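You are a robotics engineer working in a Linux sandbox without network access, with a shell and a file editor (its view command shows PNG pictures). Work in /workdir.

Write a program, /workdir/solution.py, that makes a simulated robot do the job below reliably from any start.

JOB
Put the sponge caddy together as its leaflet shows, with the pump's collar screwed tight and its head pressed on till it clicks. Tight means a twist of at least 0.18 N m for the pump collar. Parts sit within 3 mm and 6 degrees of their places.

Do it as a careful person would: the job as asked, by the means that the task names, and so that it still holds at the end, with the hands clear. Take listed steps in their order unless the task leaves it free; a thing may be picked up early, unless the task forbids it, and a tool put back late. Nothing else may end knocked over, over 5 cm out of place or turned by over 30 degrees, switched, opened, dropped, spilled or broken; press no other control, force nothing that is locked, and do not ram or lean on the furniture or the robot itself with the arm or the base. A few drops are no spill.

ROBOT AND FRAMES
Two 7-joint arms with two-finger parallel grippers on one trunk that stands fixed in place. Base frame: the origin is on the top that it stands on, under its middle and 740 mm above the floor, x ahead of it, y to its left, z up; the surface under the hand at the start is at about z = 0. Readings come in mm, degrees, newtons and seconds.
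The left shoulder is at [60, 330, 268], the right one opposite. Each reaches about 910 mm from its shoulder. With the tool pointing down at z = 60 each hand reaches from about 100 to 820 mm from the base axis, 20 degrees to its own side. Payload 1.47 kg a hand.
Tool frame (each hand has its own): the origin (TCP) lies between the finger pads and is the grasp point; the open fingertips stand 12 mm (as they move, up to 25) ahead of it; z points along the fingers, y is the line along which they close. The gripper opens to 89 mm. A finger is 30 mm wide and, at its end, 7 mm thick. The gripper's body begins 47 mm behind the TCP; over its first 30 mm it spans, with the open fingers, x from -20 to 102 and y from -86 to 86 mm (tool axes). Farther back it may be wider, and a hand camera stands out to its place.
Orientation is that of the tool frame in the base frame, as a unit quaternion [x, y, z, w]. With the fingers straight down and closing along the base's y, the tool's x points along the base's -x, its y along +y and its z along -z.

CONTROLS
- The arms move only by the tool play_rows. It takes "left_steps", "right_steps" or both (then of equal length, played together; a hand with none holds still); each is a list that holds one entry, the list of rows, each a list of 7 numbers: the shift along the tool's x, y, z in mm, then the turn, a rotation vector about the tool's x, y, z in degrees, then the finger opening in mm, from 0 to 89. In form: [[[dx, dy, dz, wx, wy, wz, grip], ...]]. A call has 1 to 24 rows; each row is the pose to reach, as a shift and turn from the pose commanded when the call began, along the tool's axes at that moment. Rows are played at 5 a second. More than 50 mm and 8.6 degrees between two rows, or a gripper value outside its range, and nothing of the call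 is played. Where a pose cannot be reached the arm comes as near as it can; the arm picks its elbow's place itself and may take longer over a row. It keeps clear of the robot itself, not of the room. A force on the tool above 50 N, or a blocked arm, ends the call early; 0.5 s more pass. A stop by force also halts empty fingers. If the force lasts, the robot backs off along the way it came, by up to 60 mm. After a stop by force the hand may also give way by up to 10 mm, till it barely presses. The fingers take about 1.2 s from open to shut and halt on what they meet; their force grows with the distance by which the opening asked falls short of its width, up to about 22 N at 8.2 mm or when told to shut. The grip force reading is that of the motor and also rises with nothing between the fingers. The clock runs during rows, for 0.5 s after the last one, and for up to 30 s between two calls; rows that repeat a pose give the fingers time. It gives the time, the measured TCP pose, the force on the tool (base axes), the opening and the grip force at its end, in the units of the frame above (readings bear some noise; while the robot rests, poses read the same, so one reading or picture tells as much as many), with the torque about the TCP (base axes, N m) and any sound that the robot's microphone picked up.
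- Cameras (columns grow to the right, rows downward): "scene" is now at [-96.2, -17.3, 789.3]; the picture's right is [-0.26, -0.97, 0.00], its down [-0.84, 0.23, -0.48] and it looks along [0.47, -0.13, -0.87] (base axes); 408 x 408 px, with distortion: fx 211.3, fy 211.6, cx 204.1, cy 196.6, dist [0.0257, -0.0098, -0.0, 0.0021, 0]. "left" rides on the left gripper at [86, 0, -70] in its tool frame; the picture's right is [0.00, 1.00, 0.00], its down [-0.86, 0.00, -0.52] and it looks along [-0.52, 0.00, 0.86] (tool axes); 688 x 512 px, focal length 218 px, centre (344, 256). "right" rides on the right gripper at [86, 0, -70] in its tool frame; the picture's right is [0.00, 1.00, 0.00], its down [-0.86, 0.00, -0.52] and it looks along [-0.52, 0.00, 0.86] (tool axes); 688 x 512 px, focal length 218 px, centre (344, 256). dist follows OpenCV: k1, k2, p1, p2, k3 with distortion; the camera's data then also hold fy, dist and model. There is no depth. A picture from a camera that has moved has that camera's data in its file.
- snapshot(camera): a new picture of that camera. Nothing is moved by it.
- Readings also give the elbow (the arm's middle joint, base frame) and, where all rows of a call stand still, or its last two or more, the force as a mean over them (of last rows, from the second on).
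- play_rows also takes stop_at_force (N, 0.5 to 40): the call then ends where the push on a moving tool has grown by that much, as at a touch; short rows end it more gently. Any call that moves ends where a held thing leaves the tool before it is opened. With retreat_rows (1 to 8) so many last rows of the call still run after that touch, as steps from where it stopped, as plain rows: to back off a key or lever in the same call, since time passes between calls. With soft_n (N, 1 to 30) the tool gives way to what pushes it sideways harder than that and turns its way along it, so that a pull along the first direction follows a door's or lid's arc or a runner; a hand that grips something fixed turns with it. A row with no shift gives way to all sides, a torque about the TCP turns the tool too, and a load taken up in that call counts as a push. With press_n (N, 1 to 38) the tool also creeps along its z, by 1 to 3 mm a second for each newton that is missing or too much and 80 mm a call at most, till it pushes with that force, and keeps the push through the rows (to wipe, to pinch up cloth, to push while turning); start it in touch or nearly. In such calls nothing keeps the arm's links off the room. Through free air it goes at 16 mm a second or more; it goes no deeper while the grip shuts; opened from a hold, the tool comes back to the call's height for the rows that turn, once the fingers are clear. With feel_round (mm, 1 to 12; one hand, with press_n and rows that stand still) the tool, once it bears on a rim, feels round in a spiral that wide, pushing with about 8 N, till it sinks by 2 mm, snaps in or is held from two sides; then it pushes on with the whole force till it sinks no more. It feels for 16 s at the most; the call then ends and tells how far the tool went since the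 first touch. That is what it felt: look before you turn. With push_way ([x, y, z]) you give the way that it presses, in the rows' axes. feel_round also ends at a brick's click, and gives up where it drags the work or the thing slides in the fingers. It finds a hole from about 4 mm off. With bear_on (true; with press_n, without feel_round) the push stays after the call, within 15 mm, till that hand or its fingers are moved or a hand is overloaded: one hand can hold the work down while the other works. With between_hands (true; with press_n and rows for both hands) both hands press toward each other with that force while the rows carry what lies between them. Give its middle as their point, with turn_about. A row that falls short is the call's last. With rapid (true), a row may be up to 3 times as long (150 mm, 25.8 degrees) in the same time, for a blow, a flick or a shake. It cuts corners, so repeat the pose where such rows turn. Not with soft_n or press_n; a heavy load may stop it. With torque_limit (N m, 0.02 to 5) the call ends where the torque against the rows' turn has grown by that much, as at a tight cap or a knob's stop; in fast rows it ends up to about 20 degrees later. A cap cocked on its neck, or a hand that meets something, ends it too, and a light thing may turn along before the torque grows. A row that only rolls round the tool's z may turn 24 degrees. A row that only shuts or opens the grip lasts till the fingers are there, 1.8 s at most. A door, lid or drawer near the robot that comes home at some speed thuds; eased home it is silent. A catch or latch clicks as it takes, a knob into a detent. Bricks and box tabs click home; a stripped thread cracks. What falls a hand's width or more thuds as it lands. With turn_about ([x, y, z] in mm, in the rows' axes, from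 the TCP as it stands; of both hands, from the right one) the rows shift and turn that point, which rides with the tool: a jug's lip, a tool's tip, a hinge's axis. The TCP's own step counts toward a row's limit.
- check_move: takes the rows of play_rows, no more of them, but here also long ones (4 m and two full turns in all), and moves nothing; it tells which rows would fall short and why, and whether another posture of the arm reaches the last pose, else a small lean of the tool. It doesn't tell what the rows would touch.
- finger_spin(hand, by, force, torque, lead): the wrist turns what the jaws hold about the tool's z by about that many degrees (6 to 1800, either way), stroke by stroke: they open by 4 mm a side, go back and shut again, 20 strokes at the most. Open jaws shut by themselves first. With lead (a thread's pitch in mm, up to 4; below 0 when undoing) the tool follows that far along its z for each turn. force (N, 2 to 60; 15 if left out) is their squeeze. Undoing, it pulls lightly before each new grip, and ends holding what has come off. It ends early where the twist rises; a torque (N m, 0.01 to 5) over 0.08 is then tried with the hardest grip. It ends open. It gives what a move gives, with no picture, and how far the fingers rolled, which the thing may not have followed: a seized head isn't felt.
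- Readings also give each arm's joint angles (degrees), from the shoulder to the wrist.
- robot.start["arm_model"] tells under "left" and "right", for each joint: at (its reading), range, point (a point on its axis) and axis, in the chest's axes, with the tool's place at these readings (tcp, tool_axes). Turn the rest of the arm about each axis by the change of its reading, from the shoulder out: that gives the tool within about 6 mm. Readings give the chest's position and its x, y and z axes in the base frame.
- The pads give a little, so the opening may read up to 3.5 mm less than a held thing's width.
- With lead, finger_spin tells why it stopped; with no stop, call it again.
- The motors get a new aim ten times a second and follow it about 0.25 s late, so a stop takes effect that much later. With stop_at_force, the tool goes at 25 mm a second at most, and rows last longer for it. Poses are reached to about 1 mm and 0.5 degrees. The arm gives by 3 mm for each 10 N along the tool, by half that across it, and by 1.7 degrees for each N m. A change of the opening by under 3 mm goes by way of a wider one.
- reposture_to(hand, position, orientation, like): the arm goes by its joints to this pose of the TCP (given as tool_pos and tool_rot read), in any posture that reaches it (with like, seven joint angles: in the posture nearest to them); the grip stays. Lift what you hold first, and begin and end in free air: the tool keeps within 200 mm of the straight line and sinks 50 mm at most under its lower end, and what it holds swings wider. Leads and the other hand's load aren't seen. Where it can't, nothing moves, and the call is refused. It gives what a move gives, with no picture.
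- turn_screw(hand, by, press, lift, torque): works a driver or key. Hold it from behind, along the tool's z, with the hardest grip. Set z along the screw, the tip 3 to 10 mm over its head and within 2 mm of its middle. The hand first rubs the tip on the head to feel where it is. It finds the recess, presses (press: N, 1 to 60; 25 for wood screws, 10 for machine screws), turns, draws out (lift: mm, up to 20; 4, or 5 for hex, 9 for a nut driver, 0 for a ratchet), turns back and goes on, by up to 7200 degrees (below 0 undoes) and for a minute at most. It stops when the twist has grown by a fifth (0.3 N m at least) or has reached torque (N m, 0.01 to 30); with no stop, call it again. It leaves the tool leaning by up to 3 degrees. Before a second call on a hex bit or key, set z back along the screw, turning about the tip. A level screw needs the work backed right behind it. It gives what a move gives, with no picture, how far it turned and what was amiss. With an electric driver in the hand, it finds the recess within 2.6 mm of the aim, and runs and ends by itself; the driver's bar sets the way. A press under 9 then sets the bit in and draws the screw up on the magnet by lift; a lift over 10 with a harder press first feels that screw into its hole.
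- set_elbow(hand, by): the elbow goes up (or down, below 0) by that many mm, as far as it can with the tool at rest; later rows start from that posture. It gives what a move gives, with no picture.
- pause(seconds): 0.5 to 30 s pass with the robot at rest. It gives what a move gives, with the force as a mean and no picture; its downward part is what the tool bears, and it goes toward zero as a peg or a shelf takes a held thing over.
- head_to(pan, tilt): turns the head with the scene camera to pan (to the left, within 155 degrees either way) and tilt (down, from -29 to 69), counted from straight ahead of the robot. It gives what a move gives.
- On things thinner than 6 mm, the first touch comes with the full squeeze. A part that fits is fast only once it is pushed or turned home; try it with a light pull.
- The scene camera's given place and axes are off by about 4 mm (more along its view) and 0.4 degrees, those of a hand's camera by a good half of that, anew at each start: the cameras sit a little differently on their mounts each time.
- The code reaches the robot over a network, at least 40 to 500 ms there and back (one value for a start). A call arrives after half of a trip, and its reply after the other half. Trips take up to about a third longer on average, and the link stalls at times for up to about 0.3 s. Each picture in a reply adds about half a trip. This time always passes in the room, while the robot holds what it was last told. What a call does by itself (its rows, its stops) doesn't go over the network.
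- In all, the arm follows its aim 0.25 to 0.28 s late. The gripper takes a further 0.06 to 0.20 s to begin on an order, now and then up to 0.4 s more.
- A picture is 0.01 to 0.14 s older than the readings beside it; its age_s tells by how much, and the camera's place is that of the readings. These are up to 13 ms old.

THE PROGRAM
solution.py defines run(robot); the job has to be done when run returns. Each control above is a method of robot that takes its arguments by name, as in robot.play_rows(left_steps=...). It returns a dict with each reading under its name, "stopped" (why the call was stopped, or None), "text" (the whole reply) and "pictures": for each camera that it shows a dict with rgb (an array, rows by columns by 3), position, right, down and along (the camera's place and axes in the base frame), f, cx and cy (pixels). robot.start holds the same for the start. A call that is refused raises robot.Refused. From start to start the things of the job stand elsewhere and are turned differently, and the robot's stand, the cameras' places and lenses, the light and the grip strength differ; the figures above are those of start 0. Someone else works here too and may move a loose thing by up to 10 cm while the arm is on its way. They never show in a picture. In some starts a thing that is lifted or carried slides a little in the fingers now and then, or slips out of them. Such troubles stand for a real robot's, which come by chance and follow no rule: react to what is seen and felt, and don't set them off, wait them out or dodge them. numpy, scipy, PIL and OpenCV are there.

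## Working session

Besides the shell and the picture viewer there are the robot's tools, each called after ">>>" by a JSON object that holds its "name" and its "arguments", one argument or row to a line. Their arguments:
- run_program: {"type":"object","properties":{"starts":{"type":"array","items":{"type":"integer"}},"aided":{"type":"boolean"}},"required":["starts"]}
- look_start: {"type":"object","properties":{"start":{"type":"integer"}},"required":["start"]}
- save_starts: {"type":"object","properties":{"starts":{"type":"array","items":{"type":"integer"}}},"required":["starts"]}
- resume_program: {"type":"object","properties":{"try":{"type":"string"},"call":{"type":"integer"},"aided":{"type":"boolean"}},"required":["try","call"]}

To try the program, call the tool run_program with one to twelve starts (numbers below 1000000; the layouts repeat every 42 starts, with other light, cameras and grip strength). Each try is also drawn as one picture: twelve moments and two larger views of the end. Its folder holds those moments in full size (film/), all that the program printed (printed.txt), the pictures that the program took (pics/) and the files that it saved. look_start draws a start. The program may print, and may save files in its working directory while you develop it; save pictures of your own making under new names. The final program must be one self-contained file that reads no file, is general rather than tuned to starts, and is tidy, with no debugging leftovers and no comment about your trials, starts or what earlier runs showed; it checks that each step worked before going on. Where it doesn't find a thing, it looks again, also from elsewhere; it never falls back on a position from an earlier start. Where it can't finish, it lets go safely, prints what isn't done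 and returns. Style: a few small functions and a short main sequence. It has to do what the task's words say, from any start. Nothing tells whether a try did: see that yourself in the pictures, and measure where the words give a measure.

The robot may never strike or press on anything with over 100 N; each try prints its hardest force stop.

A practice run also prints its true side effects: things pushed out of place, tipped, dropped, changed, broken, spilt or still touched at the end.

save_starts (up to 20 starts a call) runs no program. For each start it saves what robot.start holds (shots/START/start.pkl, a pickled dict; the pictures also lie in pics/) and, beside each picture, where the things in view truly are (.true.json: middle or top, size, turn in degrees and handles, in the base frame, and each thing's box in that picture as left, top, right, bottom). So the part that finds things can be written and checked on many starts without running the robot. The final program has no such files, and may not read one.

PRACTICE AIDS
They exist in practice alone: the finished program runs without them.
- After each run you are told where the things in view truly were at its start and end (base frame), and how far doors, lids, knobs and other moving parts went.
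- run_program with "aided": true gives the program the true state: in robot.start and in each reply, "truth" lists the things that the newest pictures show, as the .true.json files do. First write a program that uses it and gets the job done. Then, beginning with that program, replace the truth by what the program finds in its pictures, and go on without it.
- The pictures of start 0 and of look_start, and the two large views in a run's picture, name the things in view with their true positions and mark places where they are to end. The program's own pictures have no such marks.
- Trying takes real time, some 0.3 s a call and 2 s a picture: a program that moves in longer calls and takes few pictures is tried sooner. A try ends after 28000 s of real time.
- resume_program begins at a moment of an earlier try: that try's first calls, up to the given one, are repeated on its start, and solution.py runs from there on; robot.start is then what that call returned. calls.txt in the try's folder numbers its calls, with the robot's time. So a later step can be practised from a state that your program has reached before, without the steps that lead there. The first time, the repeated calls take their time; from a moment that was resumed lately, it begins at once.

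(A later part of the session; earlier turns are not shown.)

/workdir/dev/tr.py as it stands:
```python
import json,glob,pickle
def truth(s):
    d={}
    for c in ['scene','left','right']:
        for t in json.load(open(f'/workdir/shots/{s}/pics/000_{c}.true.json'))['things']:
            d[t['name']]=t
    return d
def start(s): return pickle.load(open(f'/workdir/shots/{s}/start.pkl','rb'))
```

```bash
cd /workdir/dev; python3 -c "
from tr import *
import collections, numpy as np
by=collections.defaultdict(list)
for s in range(42):
    for n,t in truth(s).items(): by[n].append((s,t))
for n,l in by.items():
    c=np.array([t['centre'] for s,t in l])
    print(n,len(l),c.min(0),c.max(0),set(tuple(t['size']) for s,t in l),set(t['tilt'] for s,t in l),set(tuple(t['foot_top_z']) for s,t in l))
    print('   yaw',sorted(int(t['yaw']) for s,t in l))
for s in [0,42,84,1,43,85]:
    print(s,{n:(t['centre'][:2],t['yaw']) for n,t in sorted(truth(s).items())})
for s in range(46):
    st=start(s); print(s,st['left_tool_pos'],st['right_tool_pos'],st['head pan, tilt'],st['chest position'],st['pictures']['scene']['position'],st['pictures']['scene']['f'],st['pictures']['left']['f'],st['pictures']['right']['f'],st['pictures']['right'].get('dist'))
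"
```

```text
caddy base 42 [ 199. -558.   27.] [424.  40.  27.] {(228.0, 102.0, 54.0)} {0} {(0.0, 54.0)}
   yaw [-178, -177, -176, -148, -104, -103, -102, -97, -96, -95, -93, -93, -92, -92, -91, -91, -90, -90, -90, -88, -85, -84, -83, -82, -82, -42, -33, -1, 57, 65, 67, 71, 75, 92, 95, 97, 125, 129, 161, 177, 179, 180]
drip pan 40 [  51. -722.   11.] [ 355. -248.   11.] {(88.0, 113.0, 21.0)} {0} {(0.0, 21.0)}
   yaw [-174, -146, -145, -109, -102, -93, -89, -83, -73, -44, -25, -6, -6, -4, 2, 18, 31, 38, 42, 48, 67, 75, 79, 84, 97, 98, 105, 107, 109, 117, 119, 130, 130, 150, 156, 159, 160, 175, 176, 179]
drain grid 42 [ 114. -614.   16.] [ 529. -119.   16.] {(84.0, 70.0, 32.0)} {0} {(0.0, 32.0)}
   yaw [-178, -176, -146, -101, -98, -95, -95, -94, -93, -91, -88, -88, -85, -85, -81, -73, -73, -68, -63, -41, -40, -23, -19, -18, -15, -12, -2, 3, 5, 30, 40, 64, 98, 112, 122, 125, 136, 149, 150, 165, 167, 170]
sponge divider 42 [ 384. -750.   30.] [ 584. -103.   30.] {(4.0, 80.0, 50.0)} {0} {(5.0, 55.0)}
   yaw [-120, -119, -113, -111, -111, -98, -98, -98, -95, -94, -94, -93, -92, -90, -90, -90, -88, -88, -87, -86, -84, -84, -83, -82, -82, -80, -78, -78, -78, -74, -74, -73, -73, -73, -72, -70, -69, -68, -68, -63, -59, -11]
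soap flask 42 [  55. -363.   56.] [608. 199.  56.] {(52.0, 52.0, 112.0)} {0} {(0.0, 112.0)}
   yaw [-172, -168, -167, -153, -148, -125, -123, -121, -105, -90, -87, -85, -85, -84, -61, -59, -47, -30, -19, -13, 3, 4, 16, 58, 59, 68, 73, 76, 78, 78, 79, 87, 87, 91, 97, 115, 139, 147, 155, 166, 170, 177]
pump unit 42 [ 212. -245.   76.] [553. 249.  76.] {(26.0, 26.0, 132.0)} {0} {(10.0, 142.0)}
   yaw [-126, -126, -124, -122, -120, -119, -119, -117, -115, -109, -105, -104, -101, -100, -100, -99, -99, -98, -93, -93, -92, -92, -91, -90, -90, -90, -90, -89, -89, -89, -88, -88, -87, -87, -86, -84, -81, -80, -77, -75, -67, -54]
brush pot 42 [  75. -240.   24.] [508. 179.  24.] {(52.0, 52.0, 48.0)} {0} {(0.0, 48.0)}
   yaw [-166, -165, -153, -148, -146, -138, -136, -120, -120, -113, -110, -97, -95, -91, -89, -87, -86, -78, -70, -67, -65, -55, -50, -42, -40, 14, 15, 34, 43, 43, 51, 66, 67, 69, 88, 89, 102, 110, 123, 133, 138, 174]
knob brush 42 [  84. -402.   40.] [601. 139.  40.] {(41.0, 41.0, 80.0)} {0} {(0.0, 80.0)}
   yaw [-171, -168, -158, -150, -140, -133, -123, -118, -112, -106, -100, -94, -92, -81, -78, -59, -52, -42, -42, -36, -18, -18, -3, 6, 9, 13, 21, 30, 46, 48, 51, 61, 79, 86, 92, 93, 111, 135, 155, 156, 164, 176]
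rail bow 42 [ 347. -477.   75.] [534. 111.  75.] {(207.0, 14.0, 142.0)} {1} {(4.0, 146.0)}
   yaw [-101, -96, -96, -96, -96, -95, -94, -94, -93, -92, -92, -92, -92, -91, -91, -91, -91, -90, -90, -90, -90, -90, -90, -90, -90, -90, -90, -90, -90, -90, -89, -89, -88, -88, -88, -88, -85, -85, -83, -82, -78, -49]
pump collar 42 [ -15. -504.   10.] [668. 179.  10.] {(34.0, 34.0, 19.0)} {0} {(0.0, 19.0)}
   yaw [-177, -173, -171, -165, -137, -137, -126, -108, -101, -99, -92, -86, -82, -82, -74, -69, -55, -40, -33, -28, -6, 1, 17, 28, 44, 48, 53, 57, 74, 84, 91, 93, 94, 105, 109, 114, 154, 157, 161, 169, 176, 179]
pump head 42 [  74. -323.   11.] [524. 146.  11.] {(54.0, 27.0, 21.0)} {0} {(0.0, 21.0)}
   yaw [-178, -158, -156, -156, -150, -149, -149, -140, -124, -124, -110, -108, -103, -90, -70, -29, -16, -2, 0, 13, 13, 13, 32, 47, 60, 64, 72, 74, 75, 79, 82, 89, 103, 106, 114, 117, 122, 132, 147, 155, 157, 167]
slotted block 38 [ 384. -586.   11.] [ 584. -103.   11.] {(48.0, 60.0, 22.0)} {0} {(0.0, 22.0)}
   yaw [-120, -119, -113, -111, -98, -98, -95, -94, -94, -93, -92, -90, -90, -90, -88, -88, -87, -86, -84, -84, -83, -82, -82, -80, -78, -78, -78, -74, -73, -73, -73, -72, -70, -69, -68, -63, -59, -11]
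turned pump stand 42 [ 212. -245.   50.] [553. 249.  50.] {(60.0, 60.0, 100.0)} {0} {(0.0, 100.0)}
   yaw [-126, -126, -124, -122, -120, -119, -119, -117, -115, -109, -105, -104, -101, -100, -100, -99, -99, -98, -93, -93, -92, -92, -91, -90, -90, -90, -90, -89, -89, -89, -88, -88, -87, -87, -86, -84, -81, -80, -77, -75, -67, -54]
leaflet 39 [ 476. -302.  133.] [689. 335. 133.] {(420.0, 193.0, 265.0)} {0} {(0.0, 265.0)}
   yaw [-91, -91, -91, -91, -91, -91, -91, -91, -91, -91, -90, -90, -90, -90, -90, -90, -90, -90, -90, -90, -90, -90, -90, -90, -90, -90, -90, -90, -90, -90, -90, -90, -90, -89, -89, -89, -88, -88, -45]
long drilled block 38 [ 348. -382.   17.] [535. 112.  17.] {(240.0, 60.0, 34.0)} {0} {(0.0, 34.0)}
   yaw [-101, -96, -96, -96, -96, -95, -94, -94, -93, -92, -92, -92, -92, -91, -91, -91, -90, -90, -90, -90, -90, -90, -90, -90, -90, -90, -90, -89, -89, -88, -88, -88, -85, -85, -83, -82, -78, -49]
scrap tray 36 [ 205. -100.   11.] [305. 250.  11.] {(135.0, 100.0, 22.0)} {0} {(0.0, 22.0)}
   yaw [0, 0, 0, 0, 0, 0, 0, 0, 0, 0, 0, 0, 0, 0, 0, 0, 0, 0, 0, 0, 0, 0, 0, 0, 0, 0, 0, 0, 0, 0, 0, 0, 0, 0, 0, 0]
tap handle 4 [485. 148.  17.] [485. 248.  17.] {(108.0, 42.0, 34.0)} {0} {(0.0, 34.0)}
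   yaw [-90, -90, -90, -90]
new tap cartridge 2 [258. 180.  42.] [258. 280.  42.] {(35.0, 38.0, 84.0)} {0} {(0.0, 84.0)}
   yaw [-90, -90]
0 {'brush pot': ([178.0, -18.0], -110.0), 'caddy base': ([260.0, -127.0], 177.0), 'drain grid': ([330.0, -340.0], -88.0), 'drip pan': ([181.0, -336.0], -89.0), 'knob brush': ([307.0, 54.0], 92.0), 'leaflet': ([577.0, -133.0], -91.0), 'long drilled block': ([425.0, -152.0], -91.0), 'pump collar': ([334.0, 179.0], -82.0), 'pump head': ([235.0, 75.0], 117.0), 'pump unit': ([404.0, 27.0], -92.0), 'rail bow': ([424.0, -152.0], -91.0), 'slotted block': ([434.0, -392.0], -78.0), 'soap flask': ([325.0, -230.0], -167.0), 'sponge divider': ([434.0, -392.0], -78.0), 'turned pump stand': ([404.0, 27.0], -92.0)}
42 {'brush pot': ([178.0, -18.0], -110.0), 'caddy base': ([260.0, -127.0], 177.0), 'drain grid': ([329.0, -340.0], -88.0), 'drip pan': ([181.0, -336.0], -89.0), 'knob brush': ([307.0, 54.0], 92.0), 'leaflet': ([577.0, -133.0], -91.0), 'long drilled block': ([425.0, -152.0], -91.0), 'pump collar': ([334.0, 179.0], -82.0), 'pump head': ([235.0, 75.0], 117.0), 'pump unit': ([404.0, 27.0], -92.0), 'rail bow': ([424.0, -152.0], -91.0), 'slotted block': ([434.0, -392.0], -79.0), 'soap flask': ([325.0, -230.0], -167.0), 'sponge divider': ([434.0, -392.0], -79.0), 'turned pump stand': ([404.0, 27.0], -92.0)}
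84 {'brush pot': ([178.0, -18.0], -110.0), 'caddy base': ([260.0, -127.0], 177.0), 'drain grid': ([329.0, -340.0], -88.0), 'drip pan': ([181.0, -336.0], -89.0), 'knob brush': ([307.0, 54.0], 92.0), 'leaflet': ([577.0, -133.0], -91.0), 'long drilled block': ([425.0, -152.0], -91.0), 'pump collar': ([334.0, 179.0], -82.0), 'pump head': ([235.0, 75.0], 117.0), 'pump unit': ([404.0, 27.0], -92.0), 'rail bow': ([424.0, -152.0], -91.0), 'scrap tray': ([205.0, 250.0], 0.0), 'slotted block': ([434.0, -392.0], -79.0), 'soap flask': ([325.0, -230.0], -167.0), 'sponge divider': ([434.0, -392.0], -79.0), 'turned pump stand': ([404.0, 27.0], -92.0)}
1 {'brush pot': ([337.0, 86.0], 43.0), 'caddy base': ([398.0, -156.0], -92.0), 'drain grid': ([371.0, -348.0], -98.0), 'drip pan': ([240.0, -409.0], 179.0), 'knob brush': ([288.0, -92.0], -150.0), 'leaflet': ([684.0, -173.0], -89.0), 'long drilled block': ([520.0, -213.0], -82.0), 'pump collar': ([177.0, -269.0], -82.0), 'pump head': ([290.0, -214.0], -156.0), 'pump unit': ([520.0, -31.0], -90.0), 'rail bow': ([519.0, -213.0], -82.0), 'scrap tray': ([305.0, 200.0], 0.0), 'slotted block': ([512.0, -401.0], -83.0), 'soap flask': ([477.0, 131.0], -85.0), 'sponge divider': ([512.0, -401.0], -83.0), 'turned pump stand': ([520.0, -31.0], -90.0)}
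43 {'brush pot': ([337.0, 86.0], 43.0), 'caddy base': ([398.0, -156.0], -92.0), 'drain grid': ([371.0, -348.0], -98.0), 'drip pan': ([240.0, -409.0], 179.0), 'knob brush': ([288.0, -92.0], -150.0), 'leaflet': ([684.0, -173.0], -89.0), 'long drilled block': ([520.0, -213.0], -82.0), 'pump collar': ([177.0, -269.0], -82.0), 'pump head': ([290.0, -214.0], -156.0), 'pump unit': ([520.0, -31.0], -90.0), 'rail bow': ([519.0, -213.0], -82.0), 'scrap tray': ([305.0, 200.0], 0.0), 'slotted block': ([512.0, -401.0], -83.0), 'soap flask': ([478.0, 130.0], -85.0), 'sponge divider': ([512.0, -401.0], -83.0), 'turned pump stand': ([520.0, -31.0], -90.0)}
85 {'brush pot': ([337.0, 86.0], 43.0), 'caddy base': ([398.0, -156.0], -92.0), 'drain grid': ([371.0, -348.0], -98.0), 'drip pan': ([240.0, -409.0], 179.0), 'knob brush': ([288.0, -92.0], -150.0), 'leaflet': ([684.0, -173.0], -89.0), 'long drilled block': ([520.0, -213.0], -82.0), 'pump collar': ([177.0, -269.0], -82.0), 'pump head': ([290.0, -214.0], -156.0), 'pump unit': ([520.0, -31.0], -90.0), 'rail bow': ([519.0, -213.0], -82.0), 'scrap tray': ([305.0, 200.0], 0.0), 'slotted block': ([512.0, -401.0], -83.0), 'soap flask': ([477.0, 131.0], -85.0), 'sponge divider': ([512.0, -401.0], -83.0), 'turned pump stand': ([520.0, -31.0], -90.0)}
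0 [462.6, -5.9, 344.6] [320.4, -378.2, 278.5] [-15.2, 61.0] [0.0, 0.0, 268.0] [-96.2 -17.3 789.3] 211.3 217.6 217.6 None
1 [319.4, 25.4, 379.3] [370.9, -277.0, 370.0] [-16.0, 56.6] [-0.0, 0.1, 268.0] [-91.5 -19.6 794.6] 189.9 217.6 217.6 None
2 [385.8, -67.1, 359.6] [152.7, -609.0, 297.7] [-32.2, 52.7] [-0.1, 0.0, 268.0] [-96.4 -40.1 799.5] 208.5 217.6 217.6 None
3 [319.0, -32.1, 380.7] [549.7, -329.9, 357.1] [-18.6, 63.7] [-0.1, -0.2, 268.0] [-100.4  -20.1  786.3] 189.0 217.6 217.6 None
4 [388.6, -48.0, 335.2] [393.3, -441.2, 380.6] [-20.1, 60.3] [-0.1, 0.1, 268.1] [-97.1 -23.  790.2] 171.8 217.6 217.6 None
5 [462.8, -7.0, 285.3] [363.6, -465.0, 361.2] [-38.2, 68.0] [0.1, -0.2, 268.0] [-114.9  -35.4  781.8] 172.9 217.6 217.6 None
6 [462.6, 9.2, 357.9] [365.9, -435.3, 336.0] [-23.3, 58.3] [-0.1, 0.0, 268.0] [-96.5 -27.4 792.5] 198.9 217.6 217.6 None
7 [319.0, -30.9, 366.9] [278.8, -369.4, 347.1] [-13.9, 57.8] [-0.2, 0.0, 267.9] [-92.3 -16.8 793.1] 183.4 217.6 217.6 None
8 [380.3, 93.0, 379.5] [386.9, -254.1, 334.1] [-13.9, 61.0] [-0.1, 0.1, 268.0] [-95.8 -15.8 789.4] 200.2 217.6 217.6 None
9 [462.7, 14.7, 331.5] [423.4, -496.3, 379.1] [-17.6, 59.0] [-0.2, -0.0, 268.0] [-94.7 -20.7 791.7] 184.9 217.6 217.6 None
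10 [387.5, -57.7, 282.2] [152.5, -608.9, 312.9] [-37.8, 55.6] [-0.1, 0.0, 267.9] [-103.   -44.3  795.9] 212.3 217.6 217.6 None
11 [462.7, -15.9, 279.2] [458.3, -475.6, 362.4] [-31.7, 60.3] [0.1, 0.1, 268.1] [-103.1  -35.2  790.1] 194.2 217.6 217.6 None
12 [390.5, 31.2, 293.4] [318.0, -336.0, 367.0] [-19.3, 59.8] [-0.1, 0.1, 268.0] [-96.3 -22.3 790.8] 202.4 217.6 217.6 None
13 [461.6, -33.1, 251.0] [272.0, -374.6, 283.2] [-20.6, 59.4] [-0.1, 0.0, 268.0] [-96.5 -23.9 791.1] 178.8 217.6 217.6 None
14 [461.8, -32.4, 284.2] [426.7, -385.5, 272.0] [-21.9, 60.7] [-0.1, -0.2, 267.9] [-98.3 -24.8 789.7] 192.2 217.6 217.6 None
15 [390.2, -31.9, 296.5] [295.6, -456.6, 361.2] [-21.9, 60.9] [-0.1, 0.1, 268.1] [-98.6 -24.8 789.4] 168.9 217.6 217.6 None
16 [319.1, 29.5, 380.6] [379.4, -265.0, 293.3] [-16.2, 57.9] [-0.1, -0.2, 267.9] [-93.1 -19.5 793.1] 199.2 217.6 217.6 None
17 [462.7, -0.1, 341.8] [275.5, -372.1, 322.1] [-20.4, 58.2] [-0.2, -0.0, 267.9] [-95.  -24.2 792.6] 197.7 217.6 217.6 None
18 [461.5, 34.0, 250.6] [373.7, -381.4, 302.3] [-18.0, 60.4] [-0.1, 0.1, 268.1] [-96.4 -20.7 790.1] 168.9 217.6 217.6 None
19 [384.9, -72.4, 331.6] [285.0, -364.7, 330.4] [-16.6, 59.1] [-0.0, 0.0, 268.0] [-94.5 -19.4 791.5] 189.0 217.6 217.6 None
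20 [462.4, -13.4, 294.5] [266.5, -378.2, 352.7] [-24.5, 59.4] [0.1, -0.1, 267.9] [-98.2 -28.3 791.3] 197.8 217.6 217.6 None
21 [384.1, 75.8, 374.9] [390.2, -324.0, 378.9] [-18.6, 57.4] [0.0, 0.2, 267.9] [-93.4 -22.3 793.6] 193.9 217.6 217.6 None
22 [462.4, -19.8, 284.3] [389.6, -396.6, 305.2] [-22.3, 54.1] [-0.2, 0.0, 268.0] [-91.8 -28.  797.7] 209.0 217.6 217.6 None
23 [462.8, -4.5, 332.4] [339.3, -410.1, 315.0] [-16.1, 60.4] [0.1, 0.1, 267.9] [-95.8 -18.6 790. ] 164.8 217.6 217.6 None
24 [387.2, -57.4, 306.2] [66.0, -623.5, 337.4] [-34.0, 58.2] [0.0, -0.1, 268.0] [-102.4  -38.7  792.7] 197.2 217.6 217.6 None
25 [317.8, -41.0, 367.9] [258.5, -384.0, 351.3] [-25.6, 63.0] [0.0, 0.1, 268.0] [-102.5  -27.5  787.1] 186.1 217.6 217.6 None
26 [386.6, 61.3, 334.9] [412.9, -209.3, 311.2] [-15.6, 58.9] [0.0, -0.2, 268.1] [-91.6 -19.2 787.4] 201.4 217.6 217.6 None
27 [462.8, -5.5, 356.5] [344.1, -408.4, 360.0] [-20.2, 60.1] [0.0, 0.2, 267.9] [-97.  -23.2 790.4] 210.7 217.6 217.6 None
28 [384.7, -72.9, 310.2] [66.3, -623.7, 287.3] [-44.4, 49.6] [-0.0, 0.1, 268.0] [-104.1  -54.7  803.7] 182.6 217.6 217.6 None
29 [317.0, -45.5, 380.6] [68.3, -730.4, 312.7] [-44.1, 52.4] [0.1, -0.0, 268.0] [-105.8  -52.6  800. ] 203.6 217.6 217.6 None
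30 [390.3, 32.7, 294.5] [448.3, -367.0, 328.6] [-10.9, 57.3] [-0.1, -0.2, 268.1] [-90.9 -13.3 793.8] 163.9 217.6 217.6 None
31 [462.5, -15.7, 282.2] [459.6, -477.9, 349.8] [-28.5, 61.3] [0.1, -0.3, 267.8] [-102.2  -31.5  789. ] 216.9 217.6 217.6 None
32 [462.7, -11.9, 282.0] [385.3, -395.1, 307.5] [-19.6, 59.9] [-0.1, -0.1, 268.1] [-96.6 -22.6 790.6] 205.4 217.6 217.6 None
33 [317.3, 44.1, 380.7] [478.1, -449.0, 328.6] [-14.9, 58.9] [-0.0, 0.1, 267.9] [-93.7 -17.6 791.8] 168.2 217.6 217.6 None
34 [462.4, -18.8, 326.1] [365.3, -421.7, 361.7] [-18.8, 60.1] [0.2, 0.2, 268.0] [-96.4 -21.7 790.4] 186.0 217.6 217.6 None
35 [526.5, 87.8, 361.2] [378.3, -383.2, 380.8] [-18.9, 62.5] [0.1, 0.0, 267.9] [-99.2 -20.9 787.6] 198.6 217.6 217.6 None
36 [389.1, 46.2, 312.5] [401.1, -457.2, 363.6] [-21.5, 57.9] [0.0, -0.0, 268.0] [-95.2 -25.5 792.9] 175.0 217.6 217.6 None
37 [425.2, 182.8, 296.6] [343.8, -187.4, 354.6] [-4.7, 67.2] [0.0, 0.1, 267.9] [-101.8   -4.8  782.5] 178.1 217.6 217.6 None
38 [387.0, -59.8, 281.5] [370.9, -454.9, 320.6] [-20.0, 58.5] [0.2, 0.1, 268.0] [-95.1 -23.6 792.3] 194.6 217.6 217.6 None
39 [462.7, 9.5, 371.4] [353.3, -366.2, 283.9] [-22.8, 58.7] [-0.0, 0.2, 268.0] [-96.7 -26.6 792. ] 174.7 217.6 217.6 None
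40 [384.4, -74.5, 350.4] [549.7, -330.1, 350.1] [-27.8, 60.7] [0.2, 0.1, 268.0] [-101.3  -31.   789.6] 167.9 217.6 217.6 None
41 [462.3, 19.0, 355.5] [416.9, -424.5, 334.2] [-18.9, 59.2] [0.0, -0.1, 268.0] [-95.5 -22.1 791.4] 208.0 217.6 217.6 None
42 [318.6, -34.0, 380.5] [348.3, -395.6, 345.5] [-18.5, 61.1] [-0.1, -0.0, 268.0] [-97.4 -20.9 789.2] 180.3 217.6 217.6 None
43 [463.0, 7.0, 319.0] [384.4, -354.2, 282.1] [-19.3, 56.6] [0.0, 0.1, 268.0] [-92.9 -23.5 794.6] 174.4 217.6 217.6 None
44 [499.6, -8.1, 318.5] [152.6, -608.6, 294.9] [-29.4, 53.4] [0.1, 0.1, 268.1] [-95.1 -36.6 798.7] 184.7 217.6 217.6 None
45 [462.9, 1.0, 318.5] [549.8, -329.7, 318.6] [-15.1, 63.3] [0.0, -0.1, 267.9] [-98.9 -16.5 786.7] 165.8 217.6 217.6 None
```

```bash
cd /workdir/dev; python3 -c "
from tr import *
import numpy as np, cv2
ims=[start(s)['pictures']['scene']['rgb'] for s in range(42)]
for k in range(4):
    l=ims[k*12:k*12+12]
    while len(l)<12: l.append(np.zeros_like(l[0]))
    g=np.vstack([np.hstack(l[i*4:i*4+4]) for i in range(3)])
    cv2.imwrite(f'sc{k}.png',g[...,::-1])
"
```

```text
(no output)
```

View /workdir/dev/sc0.png

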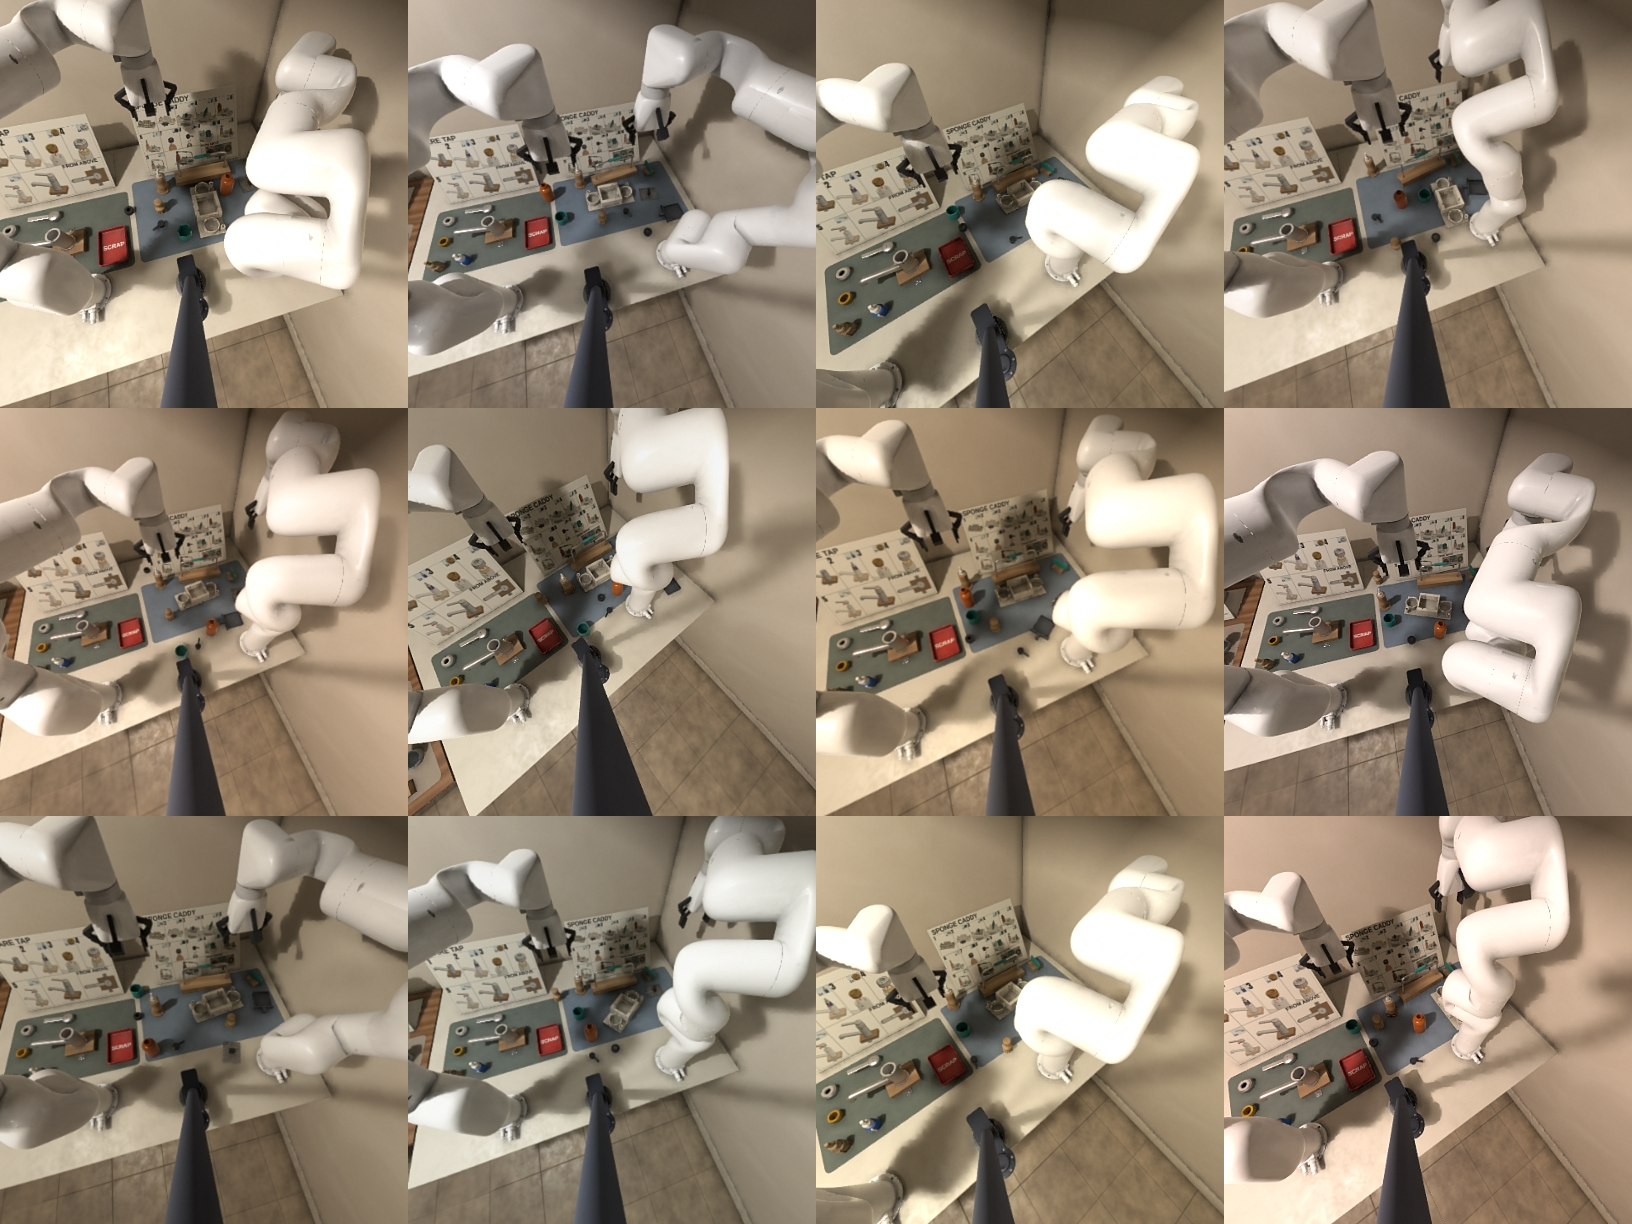

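View /workdir/dev/sc2.png

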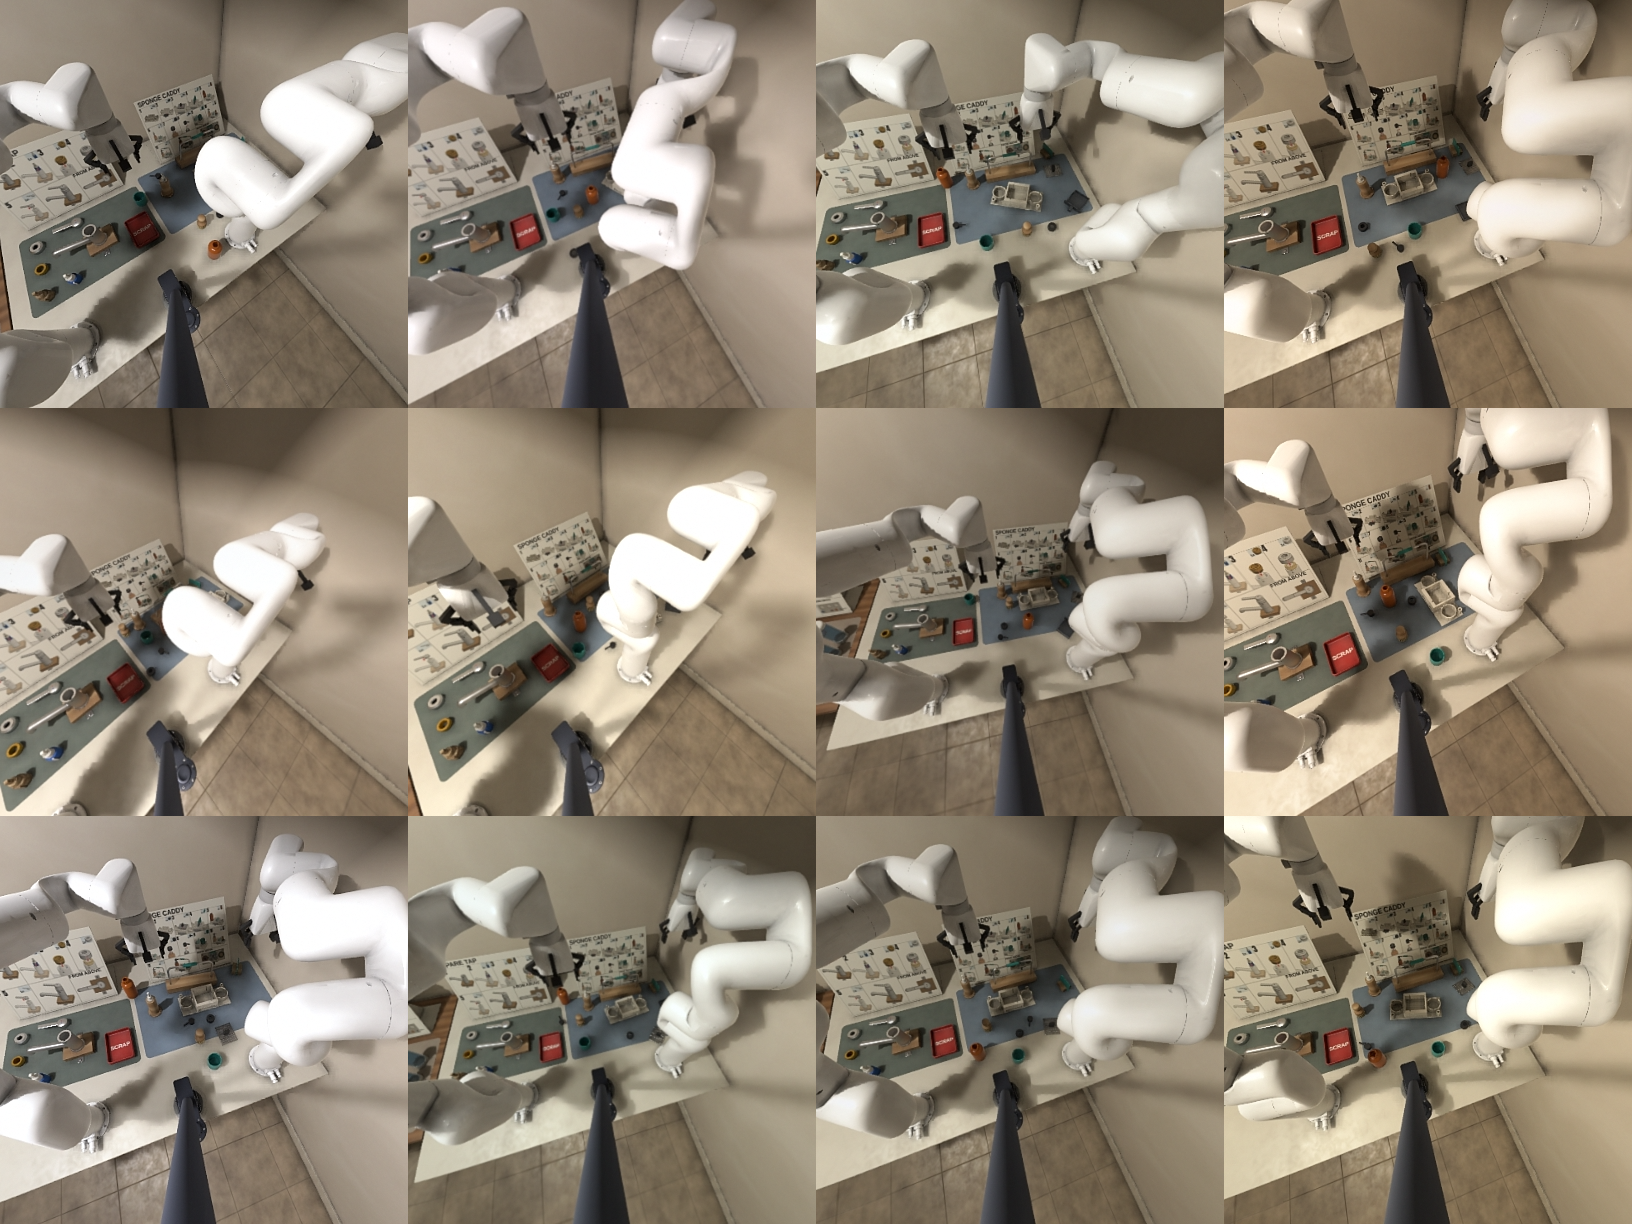

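```bash
cd /workdir/dev; python3 -c "
from tr import *
import numpy as np, cv2
W=420
def plan(s):
    im=np.full((W,W+80,3),255,np.uint8)
    sc=0.36
    def P(x,y): return (int(200-y*sc),int(330-x*sc))
    for n,t in truth(s).items():
        c=t['centre'];a=np.radians(t['yaw']);sx,sy=t['size'][:2]
        u=np.array([np.cos(a),np.sin(a)]);v=np.array([-u[1],u[0]])
        pts=np.array([P(*(np.array(c[:2])+i*u*sx/2+j*v*sy/2)) for i,j in[(1,1),(1,-1),(-1,-1),(-1,1)]])
        cv2.polylines(im,[pts],True,(255,0,0) if n=='caddy base' else (0,0,0))
        if n in('caddy base','drip pan'):
            cv2.line(im,P(*c[:2]),P(*(np.array(c[:2])+u*sx*.6)),(0,0,255));cv2.line(im,P(*c[:2]),P(*(np.array(c[:2])+v*sy*.6)),(0,160,0))
        if 'block' not in n and 'stand' not in n: cv2.putText(im,n.split()[-1][:5],(P(*c[:2])[0]-12,P(*c[:2])[1]+3),0,0.35,(200,0,200))
    for y in(330,-330): cv2.circle(im,P(60,y),int(63*sc),(0,0,255))
    cv2.circle(im,P(0,0),5,(0,0,255))
    cv2.putText(im,str(s),(5,20),0,0.7,(0,0,0))
    cv2.rectangle(im,(0,0),(W+79,W-1),(128,128,128))
    return im[40:390]
for k in range(3):
    l=[plan(s) for s in range(k*16,min(k*16+16,42))]
    while len(l)<16: l.append(np.zeros_like(l[0]))
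    cv2.imwrite(f'pl{k}.png',np.vstack([np.hstack(l[i*4:i*4+4]) for i in range(4)]))
"
```

```text
(no output)
```

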